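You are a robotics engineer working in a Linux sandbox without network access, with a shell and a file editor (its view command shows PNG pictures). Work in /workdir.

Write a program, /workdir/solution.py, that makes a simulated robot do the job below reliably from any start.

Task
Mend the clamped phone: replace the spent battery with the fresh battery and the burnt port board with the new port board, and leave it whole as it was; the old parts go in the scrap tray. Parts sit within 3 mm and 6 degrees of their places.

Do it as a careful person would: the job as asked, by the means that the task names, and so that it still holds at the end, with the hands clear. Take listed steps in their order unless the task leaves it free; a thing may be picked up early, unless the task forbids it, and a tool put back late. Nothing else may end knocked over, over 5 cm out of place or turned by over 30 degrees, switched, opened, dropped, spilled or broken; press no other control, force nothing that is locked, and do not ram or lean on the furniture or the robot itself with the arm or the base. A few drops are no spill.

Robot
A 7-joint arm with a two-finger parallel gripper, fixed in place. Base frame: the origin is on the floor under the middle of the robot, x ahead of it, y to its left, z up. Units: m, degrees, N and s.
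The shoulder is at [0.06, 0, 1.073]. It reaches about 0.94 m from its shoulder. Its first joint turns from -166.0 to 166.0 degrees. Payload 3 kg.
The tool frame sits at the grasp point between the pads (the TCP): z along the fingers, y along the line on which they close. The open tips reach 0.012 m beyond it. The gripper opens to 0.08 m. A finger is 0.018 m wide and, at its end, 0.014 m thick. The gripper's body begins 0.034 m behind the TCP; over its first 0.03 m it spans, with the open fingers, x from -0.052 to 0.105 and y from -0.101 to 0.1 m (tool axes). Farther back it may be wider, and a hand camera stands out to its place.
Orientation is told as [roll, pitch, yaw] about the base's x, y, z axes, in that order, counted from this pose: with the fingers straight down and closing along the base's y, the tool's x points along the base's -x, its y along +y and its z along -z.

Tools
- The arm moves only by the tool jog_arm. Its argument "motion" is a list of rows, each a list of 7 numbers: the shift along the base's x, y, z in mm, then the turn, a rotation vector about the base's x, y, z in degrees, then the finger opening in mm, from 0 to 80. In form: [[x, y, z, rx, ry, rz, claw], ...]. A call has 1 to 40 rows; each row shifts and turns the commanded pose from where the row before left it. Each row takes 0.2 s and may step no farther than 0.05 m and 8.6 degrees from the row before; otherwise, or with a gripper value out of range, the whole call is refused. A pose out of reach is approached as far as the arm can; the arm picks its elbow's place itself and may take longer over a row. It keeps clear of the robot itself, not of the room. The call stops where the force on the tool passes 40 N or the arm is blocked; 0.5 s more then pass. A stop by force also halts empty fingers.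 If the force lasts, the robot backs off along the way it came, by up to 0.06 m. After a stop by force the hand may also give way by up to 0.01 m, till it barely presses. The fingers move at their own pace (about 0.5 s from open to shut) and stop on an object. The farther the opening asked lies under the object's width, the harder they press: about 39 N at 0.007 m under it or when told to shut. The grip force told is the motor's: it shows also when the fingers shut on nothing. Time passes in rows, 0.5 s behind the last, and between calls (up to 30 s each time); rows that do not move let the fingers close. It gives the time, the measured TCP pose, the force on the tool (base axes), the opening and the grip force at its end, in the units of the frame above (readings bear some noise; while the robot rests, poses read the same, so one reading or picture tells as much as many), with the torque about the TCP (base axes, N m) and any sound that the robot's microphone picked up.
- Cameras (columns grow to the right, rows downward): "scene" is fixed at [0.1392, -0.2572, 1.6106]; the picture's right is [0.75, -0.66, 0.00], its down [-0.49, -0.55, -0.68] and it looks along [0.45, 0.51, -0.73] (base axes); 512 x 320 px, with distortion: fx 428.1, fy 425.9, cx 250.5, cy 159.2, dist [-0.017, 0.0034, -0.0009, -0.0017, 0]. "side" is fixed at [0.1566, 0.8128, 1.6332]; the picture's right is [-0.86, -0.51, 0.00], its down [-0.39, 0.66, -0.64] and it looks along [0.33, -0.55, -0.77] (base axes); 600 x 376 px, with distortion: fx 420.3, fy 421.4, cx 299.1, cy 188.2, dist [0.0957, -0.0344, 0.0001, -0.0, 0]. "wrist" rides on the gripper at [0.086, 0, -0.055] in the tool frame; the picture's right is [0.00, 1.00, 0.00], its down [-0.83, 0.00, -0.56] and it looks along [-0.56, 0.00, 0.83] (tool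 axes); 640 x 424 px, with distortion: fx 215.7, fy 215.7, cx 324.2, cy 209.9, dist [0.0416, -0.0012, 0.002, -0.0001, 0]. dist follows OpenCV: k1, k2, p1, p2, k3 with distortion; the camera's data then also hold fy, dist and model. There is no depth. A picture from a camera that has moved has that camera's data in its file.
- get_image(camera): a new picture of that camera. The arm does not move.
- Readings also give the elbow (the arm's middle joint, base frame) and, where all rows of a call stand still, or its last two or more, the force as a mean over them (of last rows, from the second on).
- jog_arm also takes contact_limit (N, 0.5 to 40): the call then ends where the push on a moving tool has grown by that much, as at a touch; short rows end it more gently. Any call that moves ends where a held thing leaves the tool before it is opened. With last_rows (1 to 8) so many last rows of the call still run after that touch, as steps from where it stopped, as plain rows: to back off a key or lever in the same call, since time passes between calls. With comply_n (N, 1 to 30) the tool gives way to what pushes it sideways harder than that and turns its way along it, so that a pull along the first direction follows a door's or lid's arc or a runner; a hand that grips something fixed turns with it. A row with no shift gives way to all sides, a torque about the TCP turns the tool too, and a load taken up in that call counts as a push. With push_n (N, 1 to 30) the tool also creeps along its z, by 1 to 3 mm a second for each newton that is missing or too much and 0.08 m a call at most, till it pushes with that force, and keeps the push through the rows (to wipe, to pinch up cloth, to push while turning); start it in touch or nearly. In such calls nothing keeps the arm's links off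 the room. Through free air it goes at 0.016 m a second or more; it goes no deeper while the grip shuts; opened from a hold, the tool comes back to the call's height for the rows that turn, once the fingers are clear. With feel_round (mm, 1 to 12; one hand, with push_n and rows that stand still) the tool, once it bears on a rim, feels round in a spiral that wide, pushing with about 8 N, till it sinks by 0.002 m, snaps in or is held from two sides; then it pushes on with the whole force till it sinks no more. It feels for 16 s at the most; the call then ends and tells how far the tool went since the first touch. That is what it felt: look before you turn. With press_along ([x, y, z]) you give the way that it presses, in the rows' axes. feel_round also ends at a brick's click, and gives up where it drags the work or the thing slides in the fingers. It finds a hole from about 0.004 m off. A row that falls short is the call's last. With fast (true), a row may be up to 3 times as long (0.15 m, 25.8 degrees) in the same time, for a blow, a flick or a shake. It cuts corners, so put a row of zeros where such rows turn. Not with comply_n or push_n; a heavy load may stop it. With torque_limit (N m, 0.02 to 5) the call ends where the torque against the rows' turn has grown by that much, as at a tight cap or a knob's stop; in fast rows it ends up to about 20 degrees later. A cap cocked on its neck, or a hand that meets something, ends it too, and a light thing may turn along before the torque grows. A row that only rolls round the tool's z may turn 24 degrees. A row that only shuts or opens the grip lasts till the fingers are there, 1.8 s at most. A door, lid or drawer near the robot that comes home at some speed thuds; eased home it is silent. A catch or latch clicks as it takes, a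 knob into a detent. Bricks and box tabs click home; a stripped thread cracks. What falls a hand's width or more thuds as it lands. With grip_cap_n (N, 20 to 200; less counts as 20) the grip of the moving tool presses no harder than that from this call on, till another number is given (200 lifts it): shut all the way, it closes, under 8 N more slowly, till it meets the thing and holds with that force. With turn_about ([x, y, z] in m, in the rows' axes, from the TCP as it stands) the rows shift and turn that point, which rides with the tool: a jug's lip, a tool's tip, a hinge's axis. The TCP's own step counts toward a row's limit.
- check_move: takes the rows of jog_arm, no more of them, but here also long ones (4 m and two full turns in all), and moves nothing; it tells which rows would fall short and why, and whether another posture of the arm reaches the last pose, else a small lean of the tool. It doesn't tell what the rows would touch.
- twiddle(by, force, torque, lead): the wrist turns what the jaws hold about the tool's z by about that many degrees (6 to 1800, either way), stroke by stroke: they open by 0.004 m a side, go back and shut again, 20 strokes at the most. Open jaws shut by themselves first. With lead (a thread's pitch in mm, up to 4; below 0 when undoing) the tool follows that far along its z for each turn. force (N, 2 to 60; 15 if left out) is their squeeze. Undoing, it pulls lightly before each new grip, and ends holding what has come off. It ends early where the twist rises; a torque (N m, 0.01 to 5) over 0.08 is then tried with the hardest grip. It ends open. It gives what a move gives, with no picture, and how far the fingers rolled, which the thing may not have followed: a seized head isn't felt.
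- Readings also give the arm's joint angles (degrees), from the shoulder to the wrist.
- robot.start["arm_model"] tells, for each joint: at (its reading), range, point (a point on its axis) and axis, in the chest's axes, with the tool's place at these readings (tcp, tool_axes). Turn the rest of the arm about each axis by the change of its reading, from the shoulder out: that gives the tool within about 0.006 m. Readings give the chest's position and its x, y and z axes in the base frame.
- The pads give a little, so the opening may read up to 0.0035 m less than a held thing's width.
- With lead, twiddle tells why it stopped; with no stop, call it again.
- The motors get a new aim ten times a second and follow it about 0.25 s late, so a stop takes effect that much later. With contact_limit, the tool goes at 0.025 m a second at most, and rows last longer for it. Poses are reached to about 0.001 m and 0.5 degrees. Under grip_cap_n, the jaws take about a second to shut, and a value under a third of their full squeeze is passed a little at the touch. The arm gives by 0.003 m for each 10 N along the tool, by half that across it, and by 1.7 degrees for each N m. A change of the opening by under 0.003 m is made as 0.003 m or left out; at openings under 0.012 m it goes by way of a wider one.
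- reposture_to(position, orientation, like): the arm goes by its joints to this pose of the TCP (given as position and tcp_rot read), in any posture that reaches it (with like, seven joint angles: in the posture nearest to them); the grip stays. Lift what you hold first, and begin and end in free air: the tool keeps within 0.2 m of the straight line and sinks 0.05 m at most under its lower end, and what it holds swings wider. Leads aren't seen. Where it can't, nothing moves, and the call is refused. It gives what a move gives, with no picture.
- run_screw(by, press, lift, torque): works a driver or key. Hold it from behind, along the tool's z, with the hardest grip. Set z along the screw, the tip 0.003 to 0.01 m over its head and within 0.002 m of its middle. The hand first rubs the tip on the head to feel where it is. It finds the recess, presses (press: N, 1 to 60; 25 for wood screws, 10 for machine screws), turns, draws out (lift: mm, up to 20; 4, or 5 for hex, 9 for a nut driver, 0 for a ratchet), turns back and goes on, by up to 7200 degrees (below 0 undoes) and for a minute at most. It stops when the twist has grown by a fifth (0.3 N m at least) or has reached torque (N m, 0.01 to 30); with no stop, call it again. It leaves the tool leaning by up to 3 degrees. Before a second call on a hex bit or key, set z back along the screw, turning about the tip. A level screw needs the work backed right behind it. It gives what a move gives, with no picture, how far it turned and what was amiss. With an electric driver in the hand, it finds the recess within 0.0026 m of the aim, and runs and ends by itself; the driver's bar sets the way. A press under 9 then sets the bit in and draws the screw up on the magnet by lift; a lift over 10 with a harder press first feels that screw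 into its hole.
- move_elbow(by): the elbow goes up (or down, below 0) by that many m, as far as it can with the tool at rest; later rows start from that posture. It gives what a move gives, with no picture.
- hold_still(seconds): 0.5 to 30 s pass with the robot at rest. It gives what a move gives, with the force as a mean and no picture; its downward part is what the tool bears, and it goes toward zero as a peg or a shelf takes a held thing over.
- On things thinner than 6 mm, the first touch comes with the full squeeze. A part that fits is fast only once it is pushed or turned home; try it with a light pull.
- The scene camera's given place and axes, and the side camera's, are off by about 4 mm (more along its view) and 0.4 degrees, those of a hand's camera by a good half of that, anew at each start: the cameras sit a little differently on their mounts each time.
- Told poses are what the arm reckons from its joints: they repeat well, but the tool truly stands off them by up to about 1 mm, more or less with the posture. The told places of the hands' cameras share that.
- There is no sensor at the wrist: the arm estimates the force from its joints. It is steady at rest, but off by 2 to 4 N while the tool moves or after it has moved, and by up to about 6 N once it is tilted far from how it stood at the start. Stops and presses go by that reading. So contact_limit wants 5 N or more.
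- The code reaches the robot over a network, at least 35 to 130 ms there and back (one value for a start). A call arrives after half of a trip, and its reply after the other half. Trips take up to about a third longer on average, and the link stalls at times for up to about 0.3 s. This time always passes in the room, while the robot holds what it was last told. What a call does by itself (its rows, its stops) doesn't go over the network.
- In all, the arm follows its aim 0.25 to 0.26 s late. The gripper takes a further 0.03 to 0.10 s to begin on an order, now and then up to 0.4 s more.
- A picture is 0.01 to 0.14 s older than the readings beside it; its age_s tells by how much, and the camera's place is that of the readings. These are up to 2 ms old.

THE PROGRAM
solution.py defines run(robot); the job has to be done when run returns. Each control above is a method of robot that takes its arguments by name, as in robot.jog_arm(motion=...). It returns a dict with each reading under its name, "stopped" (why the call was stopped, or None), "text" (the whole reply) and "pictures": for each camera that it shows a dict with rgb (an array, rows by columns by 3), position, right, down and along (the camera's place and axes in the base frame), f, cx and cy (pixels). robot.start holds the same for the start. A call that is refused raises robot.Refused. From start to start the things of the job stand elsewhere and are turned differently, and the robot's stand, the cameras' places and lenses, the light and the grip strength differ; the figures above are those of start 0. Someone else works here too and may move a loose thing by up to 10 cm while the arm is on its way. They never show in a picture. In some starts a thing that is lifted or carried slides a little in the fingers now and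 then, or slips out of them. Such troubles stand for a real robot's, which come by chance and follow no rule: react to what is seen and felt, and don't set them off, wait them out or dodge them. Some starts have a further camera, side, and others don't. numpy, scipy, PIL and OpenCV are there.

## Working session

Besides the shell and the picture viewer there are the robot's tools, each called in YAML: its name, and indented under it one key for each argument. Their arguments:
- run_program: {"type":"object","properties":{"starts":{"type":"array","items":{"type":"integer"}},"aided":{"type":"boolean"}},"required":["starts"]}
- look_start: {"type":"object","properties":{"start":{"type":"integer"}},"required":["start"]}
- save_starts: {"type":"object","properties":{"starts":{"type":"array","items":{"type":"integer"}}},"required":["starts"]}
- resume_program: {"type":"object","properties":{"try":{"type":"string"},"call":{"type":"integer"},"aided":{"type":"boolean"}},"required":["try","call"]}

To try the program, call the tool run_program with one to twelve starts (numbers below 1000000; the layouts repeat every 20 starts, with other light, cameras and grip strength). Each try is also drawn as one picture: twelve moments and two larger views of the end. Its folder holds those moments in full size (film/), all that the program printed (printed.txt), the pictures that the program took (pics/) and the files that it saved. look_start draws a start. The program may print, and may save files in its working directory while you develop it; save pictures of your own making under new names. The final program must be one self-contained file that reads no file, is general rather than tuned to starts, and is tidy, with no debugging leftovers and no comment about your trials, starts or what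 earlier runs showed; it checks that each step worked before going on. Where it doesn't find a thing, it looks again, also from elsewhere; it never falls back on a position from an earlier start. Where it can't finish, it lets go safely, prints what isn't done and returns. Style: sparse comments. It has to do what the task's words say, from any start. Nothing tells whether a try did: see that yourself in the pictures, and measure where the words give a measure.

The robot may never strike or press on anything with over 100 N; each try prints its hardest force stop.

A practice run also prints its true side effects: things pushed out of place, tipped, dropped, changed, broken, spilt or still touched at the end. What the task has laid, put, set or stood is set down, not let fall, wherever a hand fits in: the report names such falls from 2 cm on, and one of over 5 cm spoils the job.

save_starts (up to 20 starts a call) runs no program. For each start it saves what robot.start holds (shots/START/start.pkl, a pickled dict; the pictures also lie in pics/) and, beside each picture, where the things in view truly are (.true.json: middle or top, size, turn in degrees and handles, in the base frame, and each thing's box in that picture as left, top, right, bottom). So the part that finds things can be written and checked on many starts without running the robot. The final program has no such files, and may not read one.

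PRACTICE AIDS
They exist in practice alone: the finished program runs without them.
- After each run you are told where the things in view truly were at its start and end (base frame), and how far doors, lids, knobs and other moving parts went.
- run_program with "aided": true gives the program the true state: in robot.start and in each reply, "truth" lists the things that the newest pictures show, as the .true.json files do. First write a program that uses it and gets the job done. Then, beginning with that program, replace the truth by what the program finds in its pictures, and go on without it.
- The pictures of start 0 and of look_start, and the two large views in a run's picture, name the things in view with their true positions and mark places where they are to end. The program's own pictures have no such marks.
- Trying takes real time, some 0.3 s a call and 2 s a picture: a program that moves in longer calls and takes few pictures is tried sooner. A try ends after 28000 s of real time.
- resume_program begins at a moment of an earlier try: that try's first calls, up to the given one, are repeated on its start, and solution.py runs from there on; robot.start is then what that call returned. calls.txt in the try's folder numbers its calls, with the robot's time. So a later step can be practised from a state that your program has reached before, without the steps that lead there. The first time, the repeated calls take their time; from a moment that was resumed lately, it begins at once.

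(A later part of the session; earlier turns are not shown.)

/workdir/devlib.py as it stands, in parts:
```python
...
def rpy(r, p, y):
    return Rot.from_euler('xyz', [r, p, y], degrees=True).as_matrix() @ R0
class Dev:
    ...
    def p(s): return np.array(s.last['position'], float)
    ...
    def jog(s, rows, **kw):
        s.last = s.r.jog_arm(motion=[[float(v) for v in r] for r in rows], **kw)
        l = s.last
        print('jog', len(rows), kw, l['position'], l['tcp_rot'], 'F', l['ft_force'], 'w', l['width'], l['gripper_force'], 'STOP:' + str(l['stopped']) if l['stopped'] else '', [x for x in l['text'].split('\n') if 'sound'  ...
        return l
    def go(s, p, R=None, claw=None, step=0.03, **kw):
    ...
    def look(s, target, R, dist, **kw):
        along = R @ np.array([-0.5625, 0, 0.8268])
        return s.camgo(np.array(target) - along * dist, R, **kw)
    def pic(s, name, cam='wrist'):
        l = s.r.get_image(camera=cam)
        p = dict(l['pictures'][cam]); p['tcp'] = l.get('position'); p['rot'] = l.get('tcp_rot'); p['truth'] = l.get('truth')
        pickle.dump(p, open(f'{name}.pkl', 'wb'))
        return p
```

```bash
cd /workdir; R=runs/002_start0; ls $R $R/pics | head -90 | tr '\n' ' '; head -c 3500 $R/printed.txt; cat > show.py <<'E'
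import sys,pickle,cv2,numpy as np
# show.py out scale cols [crop x0,y0,x1,y1] files
def load(f):
    if f.endswith('.pkl'): return pickle.load(open(f,'rb'))['rgb'][:,:,::-1].copy()
    return cv2.imread(f)
out,sc,cols=sys.argv[1],float(sys.argv[2]),int(sys.argv[3]); fs=sys.argv[4:]; crop=None
if ',' in fs[0]: crop=list(map(int,fs[0].split(','))); fs=fs[1:]
ims=[]
for f in fs:
    im=load(f)
    if crop: im=im[crop[1]:crop[3],crop[0]:crop[2]]
    ims.append(cv2.resize(im,None,fx=sc,fy=sc,interpolation=cv2.INTER_CUBIC if sc>1 else cv2.INTER_AREA))
while len(ims)%cols: ims.append(ims[0]*0)
cv2.imwrite('tmp/'+out+'.png',np.vstack([np.hstack(ims[i:i+cols]) for i in range(0,len(ims),cols)]))
E
python3 show.py a 2.5 1 $R/sheet.pkl
```

```text
runs/002_start0: calls.txt film film.png over.pkl pics printed.txt sheet.pkl sheet00.pkl sheet01.pkl sheet02.pkl sheet10.pkl sheet11.pkl sheet12.pkl sheet20.pkl sheet21.pkl sheet22.pkl solution.py v0.pkl v1.pkl v2.pkl v3.pkl v4.pkl v5.pkl v6.pkl  runs/002_start0/pics: 000_scene.json 000_scene.png 000_side.json 000_side.png 000_wrist.json 000_wrist.png 002_wrist.json 002_wrist.png 005_wrist.json 005_wrist.png 007_wrist.json 007_wrist.png 009_wrist.json 009_wrist.png 012_wrist.json 012_wrist.png 014_wrist.json 014_wrist.png 016_wrist.json 016_wrist.png 019_wrist.json 019_wrist.png 021_wrist.json 021_wrist.png 024_wrist.json 024_wrist.png 026_wrist.json 026_wrist.png 030_wrist.json 030_wrist.png 032_wrist.json 032_wrist.png 035_wrist.json 035_wrist.png 038_wrist.json 038_wrist.png 040_wrist.json 040_wrist.png 042_wrist.json 042_wrist.png 045_wrist.json 045_wrist.png [{'name': 'new port board', 'centre': [0.474, 0.408, 0.757], 'size': [0.044, 0.013, 0.006], 'yaw': -93.0, 'tilt': 0, 'foot_top_z': [0.754, 0.759]}, {'name': 'fresh battery', 'centre':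 [0.558, 0.404, 0.757], 'size': [0.056, 0.094, 0.005], 'yaw': -93.0, 'tilt': 0, 'foot_top_z': [0.754, 0.759]}, {'name': 'purple back cover', 'centre': [0.595, 0.2, 0.784], 'size': [0.075, 0.162, 0.028], 'yaw': -90.0, 'tilt': 0, 'foot_top_z': [0.77, 0.798]}, {'name': 'scrap', 'top': [0.575, 0.552, 0.746], 'size': [0.144, 0.134], 'yaw': 0.0}]
jog 11 {} [0.4508, 0.2002, 0.9999] [0.0, 0.2, 0.1] F [-1.5, 0.6, 0.2] w 0.0799 0.0  []
dict_keys(['stopped', 'text', 'time_s', 'position', 'tcp_rot', 'ft_force', 'torque', 'width', 'gripper_force', 'joint angles', 'elbow', "joints allow a turn about the tool's z of", 'chest position', 'chest axes', 'truth', 'pictures'])
time_s: 2.8
position: [0.4508, 0.2002, 0.9999]
tcp_rot: [0.0, 0.2, 0.1]
ft_force: [-1.5, 0.6, 0.2]
torque: [-0.11, -0.23, -0.04]
width: 0.0799
gripper_force: 0.0
joint angles: [53.1, -14.4, -25.9, 144.3, -8.1, 49.2, 33.2]
elbow: [0.085, -0.0269, 1.3981]
joints allow a turn about the tool's z of: [90.0, -280.0]
chest position: [-0.0002, 0.0002, 1.073]
chest axes: [[1.0, 0.0, 0.0], [0.0, 1.0, 0.0], [0.0, 0.0, 1.0]]
[{'name': 'new port board', 'centre': [0.474, 0.408, 0.757], 'size': [0.044, 0.013, 0.006], 'yaw': -93.0, 'tilt': 0, 'foot_top_z': [0.754, 0.759]}, {'name': 'fresh battery', 'centre': [0.558, 0.404, 0.757], 'size': [0.056, 0.094, 0.005], 'yaw': -93.0, 'tilt': 0, 'foot_top_z': [0.754, 0.759]}, {'name': 'purple back cover', 'centre': [0.595, 0.2, 0.784], 'size': [0.075, 0.162, 0.028], 'yaw': -90.0, 'tilt': 0, 'foot_top_z': [0.77, 0.798]}, {'name': 'scrap', 'top': [0.575, 0.552, 0.746], 'size': [0.144, 0.134], 'yaw': 0.0}, {'name': 'spares board', 'centre': [0.531, 0.405, 0.748], 'size': [0.072, 0.143, 0.012], 'yaw': -93.0, 'tilt': 0, 'foot_top_z': [0.742, 0.754]}]
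jog 12 {} [0.7923, 0.0952, 0.9873] [0.2, -27.0, 6.7] F [-1.5, 0.7, 0.7] w 0.0799 0.1  []
jog 7 {} [0.9088, 0.2475, 0.989] [-0.1, -27.1, 6.9] F [-0.7, 0.5, 1.0] w 0.0799 0.1  []
jog 5 {} [0.9263, 0.1112, 0.9902] [0.0, -27.1, 7.1] F [-0.1, 1.4, 0.5] w 0.0799 0.0  []
jog 5 {} [0.9416, -0.0258, 0.991] [0.1, -27.1, 7.1] F [-0.7, 1.6, 0.6] w 0.0799 0.0  []
jog 10 {} [0.8733, 0.2428, 0.9227] [-0.4, -26.9, 7.1] F [0.2, 0.2, 1.1] w 0.0799 0.1  []
jog 5 {} [0.8889, 0.106, 0.9234] [0.5, -26.9, 6.9] F [-0.8, 0.5, 0.0] w 0.0799 0.1  []
jog 5 {} [0.9062, -0.0303, 0.9234] [0.1, -27.2, 7.1] F [-0.7, 1.3, -0.1] w 0.0799 0.1  []
jog 10 {} [0.8465, 0.2381, 0.8755] [-0.3, -26.8, 7.2] F [-0.1, 0.3, 0.6] w 0.0799 0.1  []
jog 5 {} [0.863, 0.1026, 0.8741] [-0.2, -26.8, 6.9] F [-1.1, -0.5, 0.8] w 0.0799 0.2  []
jog 5 {} [0.8787, -0.0325, 0.8754] [0.3, -27.3, 6.7] F [-0.1, 0.3, 0.6] w 0.0799 0.0  []
jog 13 {} [0.5998, 0.2005, 0.9498] [-0.2, -0.2, 0.1] F [-0.9, -0.5, 0.2] w 0.0799 0.0  []
jog 5 {} [0.6344, 0.2, 0.8357] [0.4, 34.5, 0.4] F [-0.8, -0.1, -2.2] w 0.0799 0.1  []
jog 5 {} [0.5806, 0.1995, 0.8644] [0.2, -0.4, -0.3] F [-0.8, -0.4, -0.7] w 0.0799 0.2  []
jog 12 {} [0.5935, 0.1861, 0.864] [-0.1, 0.2, 80.4] F [-1.4, 0.2, 0.1] w 0.0799 0.0  []
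jog 23 {} [0.5929, 0.2162, 0.8642] [-0.1, 0.3, -80.2] F [-0.4, -0.4, 0.1] w 0.0799 0.1  []
jog 12 {} [0.5261, 0.4042, 0.8345] [-0.1, -0.1, -0.1] F [-1.3, -0.2, 0.2] w 0.0799 0.0  []
jog 5 {} [0.5689, 0.4044, 0.8039] [0.3, 33.9, 0.4] F [-2.0, 0.9, -0.8] w 0.0799 0.1  []
jog 13 {} [0.5308, 0.4016, 0.8254] [0.2, 0.0, -80.3] 
```

View /workdir/tmp/a.png

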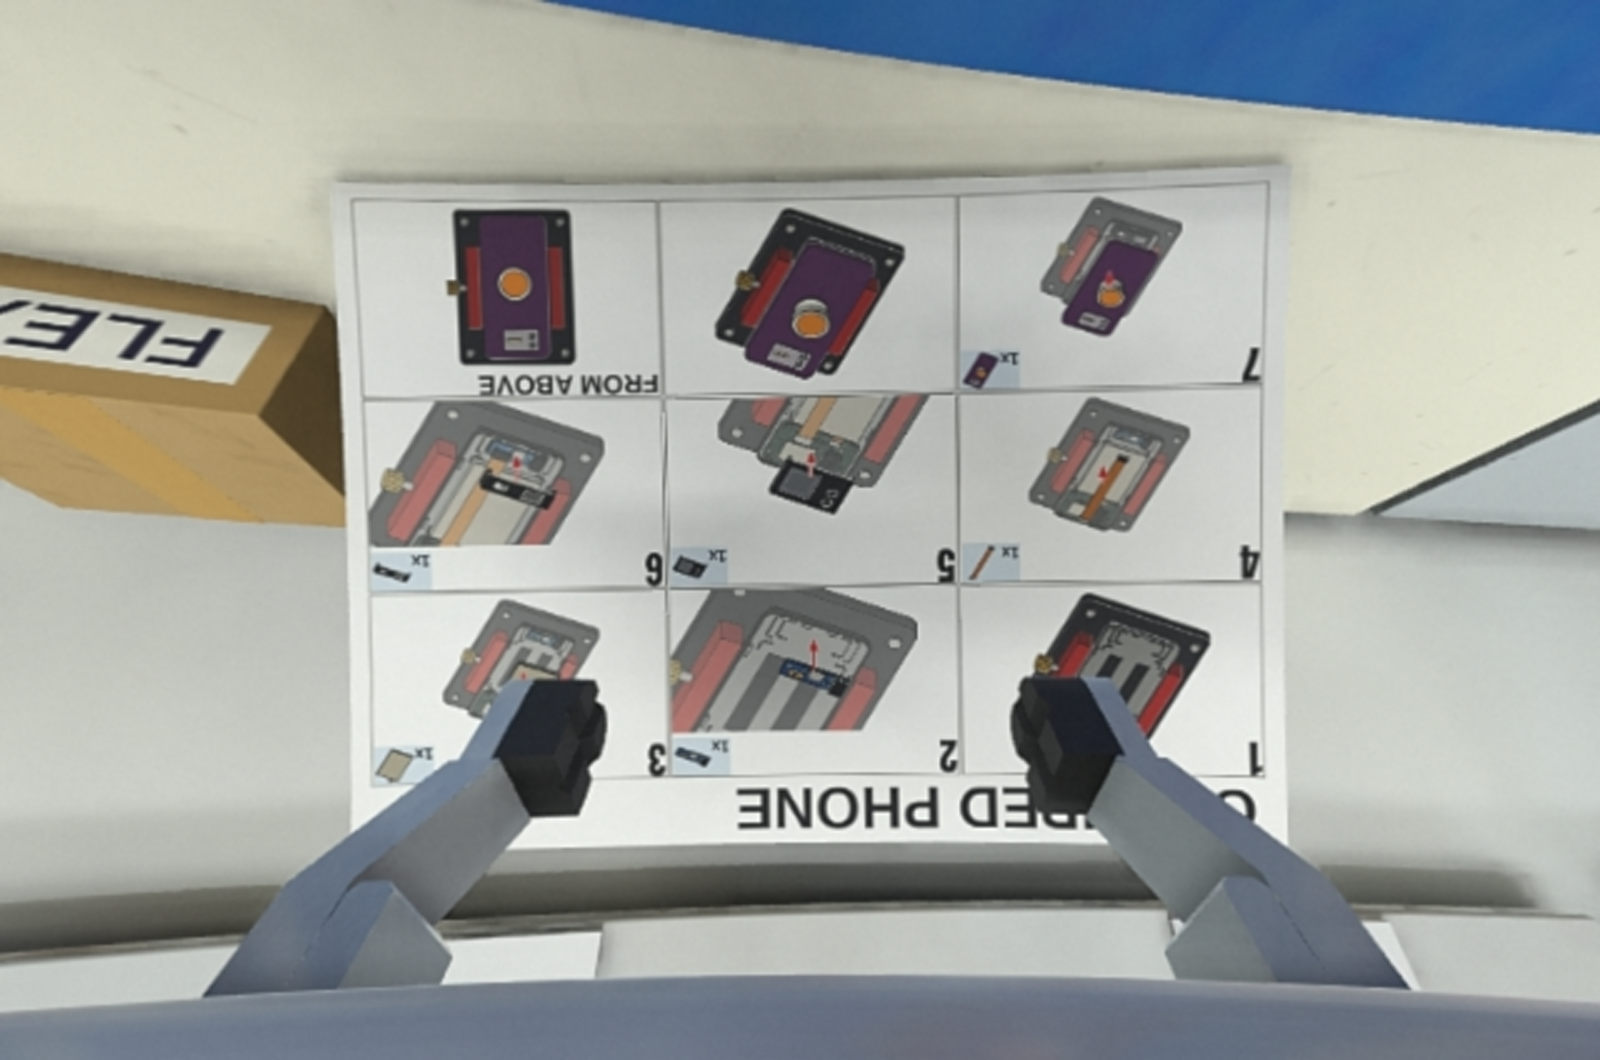

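```bash
cd /workdir; R=runs/002_start0; python3 - <<'E'
import pickle,cv2,numpy as np
R='runs/002_start0'
rows=[]
for j in range(3):
    r=[]
    for i in range(3):
        im=pickle.load(open(f'{R}/sheet{j}{i}.pkl','rb'))['rgb'][:,:,::-1]
        y0=100 if j<2 else 70
        im=im[y0:y0+190,210:440][::-1,::-1]
        r.append(cv2.resize(im,None,fx=2.8,fy=2.8,interpolation=cv2.INTER_CUBIC))
    rows.append(np.hstack(r))
cv2.imwrite('tmp/a.png',np.vstack(rows))
E
python3 show.py b 2 3 170,90,490,340 $R/v{0,1,2,4,5,6}.pkl
```

```text
(no output)
```

View /workdir/tmp/a.png

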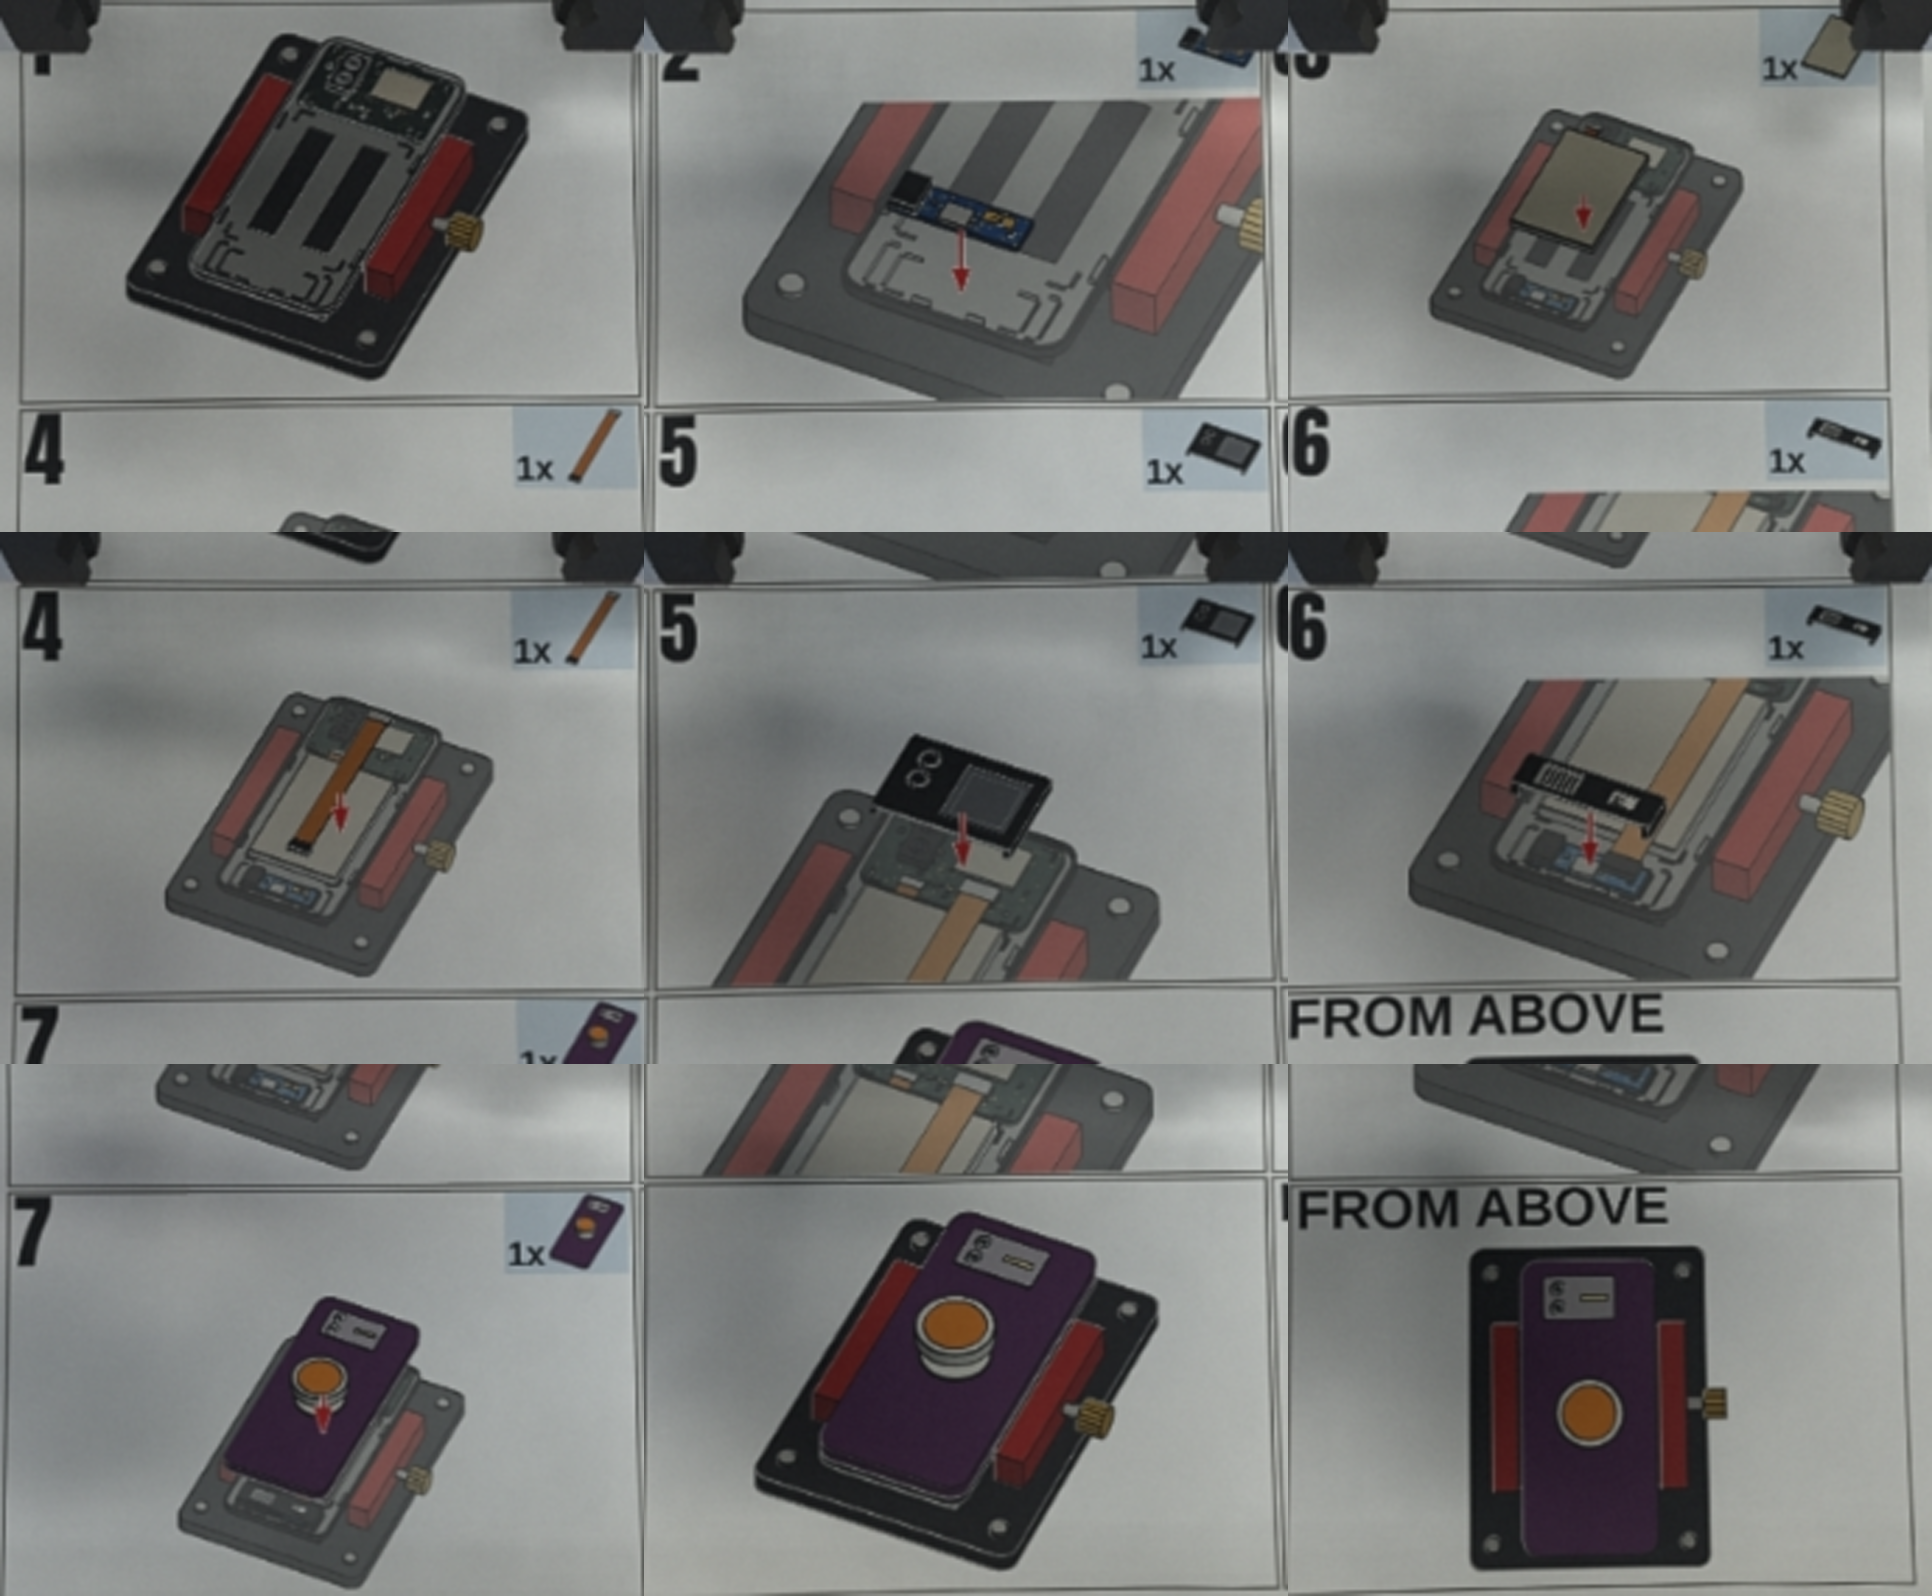

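View /workdir/tmp/b.png

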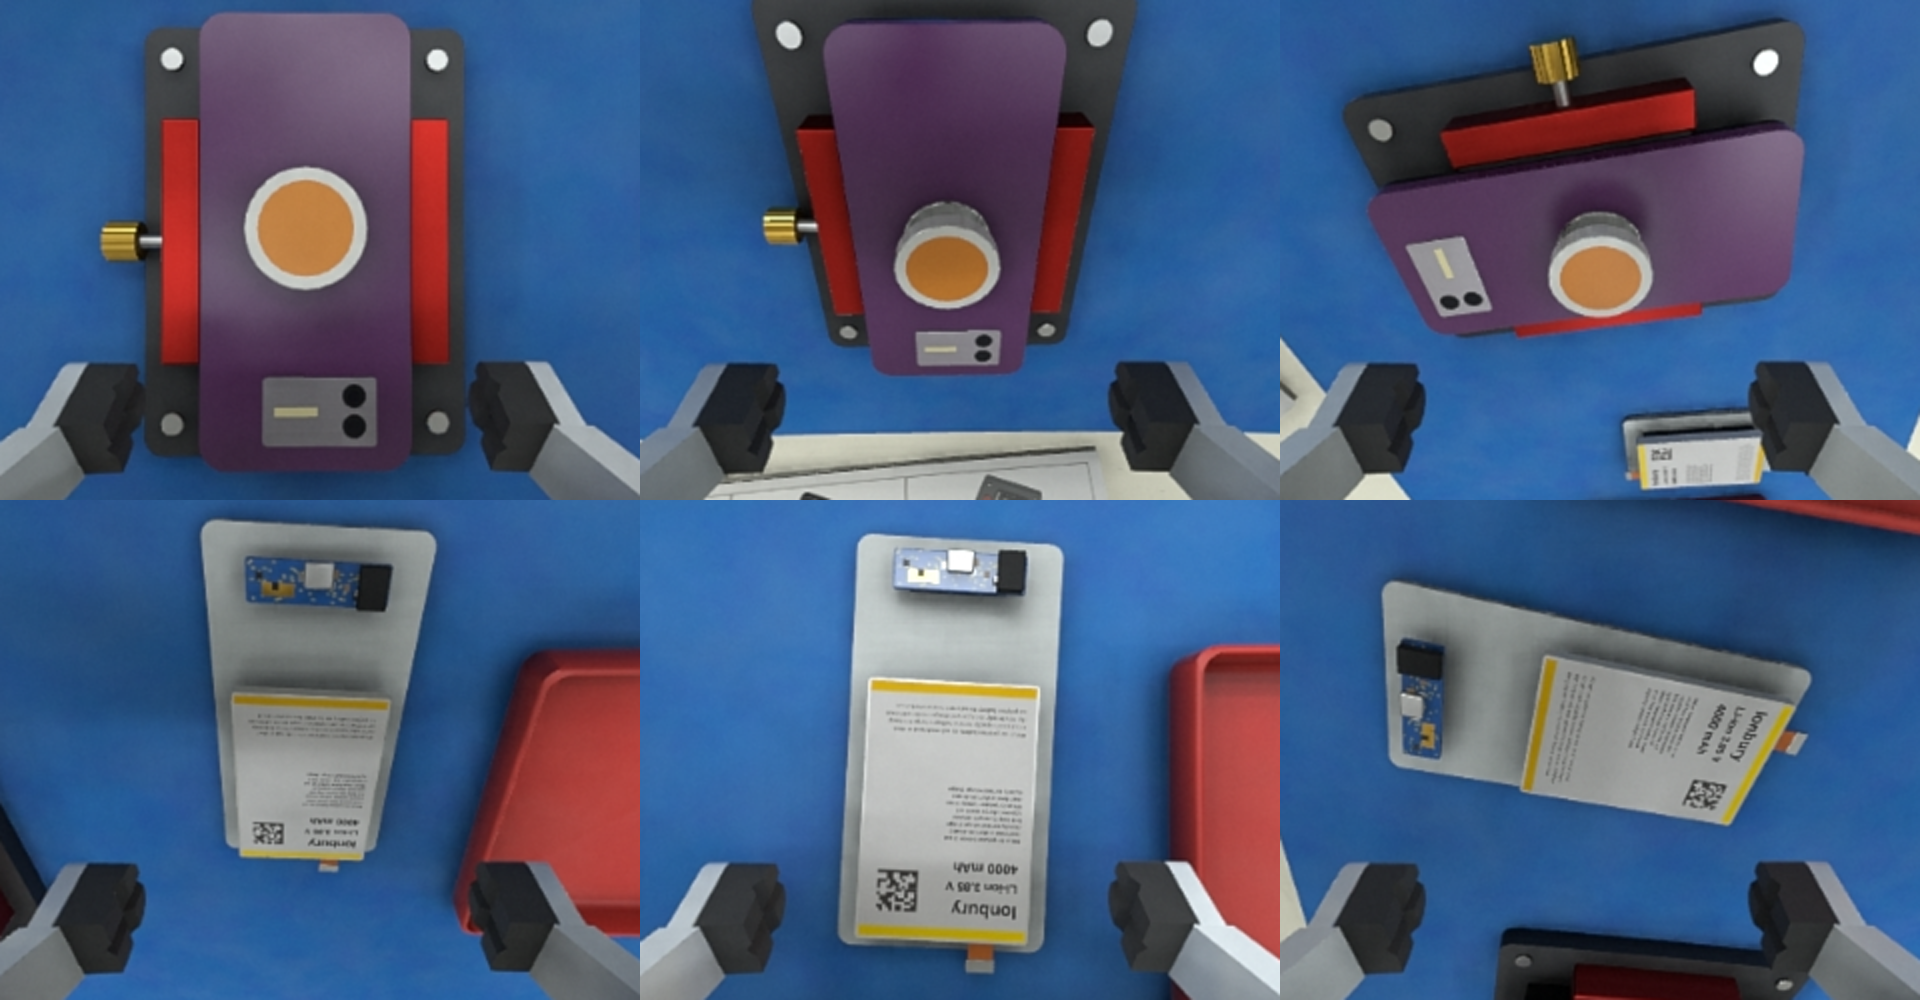

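```bash
cd /workdir; cat > body.py <<'E'
def run(robot):
    d = Dev(robot)
    d.go([0.595,0.2,0.9], rpy(0,0,0))
    d.go([0.595,0.2,0.82], rpy(0,0,0)); d.pic('a0')
    d.go([0.595,0.2,0.792], rpy(0,0,0),step=0.01,contact_limit=8); d.pic('a1')
    d.claw=0; d.jog([[0,0,0,0,0,0,0]]); d.pic('a2')
    for i in range(6):
        d.jog([[0,0,2,0,0,0,0]]*2)
    print(d.last['text'])
    d.go([0.595,0.2,0.85]); p=d.pic('a3'); print(p['truth'])
    d.go([0.595,-0.05,0.85])
    d.go([0.595,-0.05,0.775])
    d.go([0.595,-0.05,0.755],step=0.004,contact_limit=6)
    d.claw=80; d.jog([[0,0,0,0,0,0,80]])
    d.go([0.595,-0.05,0.87])
    c=[0.595,0.2,0.768]
    views=[(c,rpy(0,34,0),0.15),([0.54,0.2,0.768],rpy(0,34,0),0.125),([0.64,0.2,0.768],rpy(0,34,0),0.125),([0.55,0.2,0.768],rpy(0,0,0),0.14),([0.64,0.2,0.768],rpy(0,0,0),0.14),(c,rpy(0,0,80),0.14),(c,rpy(0,0,-90),0.14),(c,rpy(0,0,-180),0.15)]
    for k,(t,R,dist) in enumerate(views):
        d.look(t,R,dist); p=d.pic(f'v{k}')
        if k==0: print(p['truth'])
    print(p['truth'])
E
cat devlib.py body.py > solution.py
```

```text
(no output)
```

run_program:
  starts: [0]
  aided: true

```text
start 0: the program ran to its end; ended at 44 s after 36 calls; force stops 0; side effects: none; picture: runs/003_start0/film.png
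truly, at the start (base frame, m): new port board middle [0.474, 0.408, 0.757], turned -93.0 degrees; fresh battery middle [0.558, 0.404, 0.757], turned -93.0 degrees; purple back cover middle [0.595, 0.2, 0.784], turned -90.0 degrees; scrap top [0.575, 0.552, 0.746], turned 0.0 degrees
truly, at the end (base frame, m): new port board middle [0.474, 0.408, 0.757], turned -93.0 degrees; fresh battery middle [0.558, 0.404, 0.757], turned -93.0 degrees; flex cable middle [0.583, 0.188, 0.773], turned -90.0 degrees; shield cover middle [0.65, 0.2, 0.774], turned -90.0 degrees; loudspeaker middle [0.527, 0.2, 0.773], turned -90.0 degrees; purple back cover middle [0.595, -0.05, 0.756], turned -90.0 degrees; spent battery middle [0.589, 0.2, 0.772], turned -90.0 degrees; burnt port board middle [0.526, 0.2, 0.772], turned -90.0 degrees; scrap top [0.575, 0.552, 0.746], turned 0.0 degrees; spares board middle [0.531, 0.405, 0.748], turned -93.0 degrees; phone leaflet middle [0.926, 0.113, 0.873], turned -82.0 degrees; scrap tray middle [0.575, 0.552, 0.752], turned 0.0 degrees
 0.265], 'yaw': -82.0, 'tilt': 0, 'foot_top_z': [0.74, 1.005]}, {'name': 'scrap tray', 'centre': [0.575, 0.552, 0.752], 'size': [0.15, 0.14, 0.02], 'yaw': 0.0, 'tilt': 0, 'foot_top_z': [0.742, 0.762]}]
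jog 3 {} [0.5795, 0.1992, 0.7987] [0.1, 34.1, 0.0] F [-0.6, -0.2, -1.0] w 0.0796 0.0  []
jog 4 {} [0.6798, 0.2006, 0.7995] [0.0, 34.2, 0.0] F [-2.7, -0.2, -0.9] w 0.0796 0.1  []
jog 5 {} [0.5578, 0.1996, 0.8292] [-0.1, -0.4, 0.0] F [0.4, 0.0, -0.5] w 0.0796 0.1  []
jog 3 {} [0.6472, 0.2008, 0.8291] [-0.2, -0.1, 0.1] F [-1.7, 1.1, 0.0] w 0.0796 0.0  []
jog 12 {} [0.5961, 0.206, 0.8284] [0.3, 0.2, 80.0] F [-0.9, -0.3, 0.1] w 0.0796 0.0  []
jog 25 {} [0.597, 0.1931, 0.8284] [-0.1, 0.2, -90.4] F [-0.7, 1.2, -0.4] w 0.0796 0.1  []
jog 13 {} [0.5945, 0.1979, 0.8346] [-0.1, -0.3, -143.3] F [-1.0, 0.1, -1.5] w 0.0796 0.1  []
[{'name': 'new port board', 'centre': [0.474, 0.408, 0.757], 'size': [0.044, 0.013, 0.006], 'yaw': -93.0, 'tilt': 0, 'foot_top_z': [0.754, 0.759]}, {'name': 'fresh battery', 'centre': [0.558, 0.404, 0.757], 'size': [0.056, 0.094, 0.005], 'yaw': -93.0, 'tilt': 0, 'foot_top_z': [0.754, 0.759]}, {'name': 'flex cable', 'centre': [0.583, 0.188, 0.773], 'size': [0.014, 0.117, 0.004], 'yaw': -90.0, 'tilt': 0, 'foot_top_z': [0.771, 0.775]}, {'name': 'shield cover', 'centre': [0.65, 0.2, 0.774], 'size': [0.056, 0.038, 0.005], 'yaw': -90.0, 'tilt': 0, 'foot_top_z': [0.771, 0.776]}, {'name': 'loudspeaker', 'centre': [0.527, 0.2, 0.773], 'size': [0.056, 0.016, 0.007], 'yaw': -90.0, 'tilt': 0, 'foot_top_z': [0.769, 0.776]}, {'name': 'purple back cover', 'centre': [0.595, -0.05, 0.756], 'size': [0.075, 0.162, 0.028], 'yaw': -90.0, 'tilt': 0, 'foot_top_z': [0.742, 0.77]}, {'name': 'spent battery', 'centre': [0.589, 0.2, 0.772], 'size': [0.056, 0.094, 0.005], 'yaw': -90.0, 'tilt': 0, 'foot_top_z': [0.769, 0.774]}, {'name': 'burnt port board', 'centre': [0.526, 0.2, 0.772], 'size': [0.044, 0.013, 0.006], 'yaw': -90.0, 'tilt': 0, 'foot_top_z': [0.769, 0.775]}, {'name': 'scrap',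 'top': [0.575, 0.552, 0.746], 'size': [0.144, 0.134], 'yaw': 0.0}, {'name': 'spares board', 'centre': [0.531, 0.405, 0.748], 'size': [0.072, 0.143, 0.012], 'yaw': -93.0, 'tilt': 0, 'foot_top_z': [0.742, 0.754]}, {'name': 'phone leaflet', 'centre': [0.926, 0.113, 0.873], 'size': [0.42, 0.193, 0.265], 'yaw': -82.0, 'tilt': 0, 'foot_top_z': [0.74, 1.005]}, {'name': 'scrap tray', 'centre': [0.575, 0.552, 0.752], 'size': [0.15, 0.14, 0.02], 'yaw': 0.0, 'tilt': 0, 'foot_top_z': [0.742, 0.762]}]
```

```bash
cd /workdir; R=runs/003_start0; grep ^jog $R/printed.txt | head -18; python3 show.py b 3 2 170,90,490,340 $R/v{0,1,2,3,4,5}.pkl;  python3 show.py a 3 2 200,200,450,380 $R/a{0,1,2,3}.pkl
```

```text
jog 16 {} [0.5955, 0.1998, 0.8992] [0.0, 0.2, 0.0] F [-1.9, 0.9, 0.7] w 0.0799 0.0  []
jog 3 {} [0.5947, 0.2007, 0.8201] [0.0, 0.1, 0.0] F [-0.9, 0.1, 0.0] w 0.0799 0.0  []
jog 3 {'contact_limit': 8} [0.595, 0.2, 0.7917] [0.3, -0.2, 0.0] F [-1.8, 1.6, 0.7] w 0.0799 0.0  []
jog 1 {} [0.595, 0.1998, 0.7919] [0.3, -0.2, 0.0] F [-1.6, 1.4, 0.8] w 0.0374 39.1  []
jog 2 {} [0.595, 0.1998, 0.7919] [0.3, -0.2, 0.0] F [1.9, 2.6, -8.7] w 0.0374 39.5  []
jog 2 {} [0.5947, 0.1998, 0.8002] [0.3, -0.2, 0.0] F [-1.1, 0.9, -0.3] w 0.0377 38.9  ['heard: pop']
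jog 2 {} [0.5948, 0.1998, 0.8045] [0.3, -0.2, 0.0] F [-0.5, 1.1, -1.0] w 0.0377 39.1  []
jog 2 {} [0.5947, 0.1999, 0.8085] [0.3, -0.3, 0.0] F [0.3, 0.1, -1.2] w 0.0377 38.6  []
jog 2 {} [0.5948, 0.2001, 0.8121] [0.3, -0.2, 0.0] F [-0.5, 0.7, -1.2] w 0.0377 39.2  []
jog 2 {} [0.5946, 0.2, 0.8159] [0.3, -0.2, 0.0] F [-0.7, 0.6, -0.6] w 0.0377 38.5  []
jog 2 {} [0.5951, 0.2003, 0.8506] [0.3, -0.2, 0.1] F [-1.2, 1.9, -0.5] w 0.0377 39.2  []
jog 9 {} [0.595, -0.0507, 0.8497] [0.1, -0.3, -0.2] F [-1.0, 1.9, -0.9] w 0.0377 38.4  []
jog 3 {} [0.5945, -0.0495, 0.7748] [0.1, -0.3, -0.3] F [0.9, 1.5, -0.1] w 0.0377 39.3  []
jog 5 {'contact_limit': 6} [0.5952, -0.0494, 0.7637] [0.1, -0.3, -0.2] F [-0.4, 0.7, 2.6] w 0.0377 39.3 STOP:stopped in row 5: the force on the tool changed by as much as was asked; the commanded pose now lies on the row's line, as far along as the tool got []
jog 1 {} [0.5951, -0.0495, 0.7637] [0.1, -0.3, -0.2] F [0.1, 0.1, 0.8] w 0.0796 0.0  []
jog 4 {} [0.5948, -0.0499, 0.87] [0.1, -0.3, -0.2] F [-0.7, 1.2, 0.7] w 0.0796 0.1  []
jog 9 {} [0.6359, 0.2005, 0.8247] [0.0, 34.1, 0.0] F [-1.9, -0.5, -1.1] w 0.0796 0.1  []
jog 3 {} [0.5795, 0.1992, 0.7987] [0.1, 34.1, 0.0] F [-0.6, -0.2, -1.0] w 0.0796 0.0  []
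```

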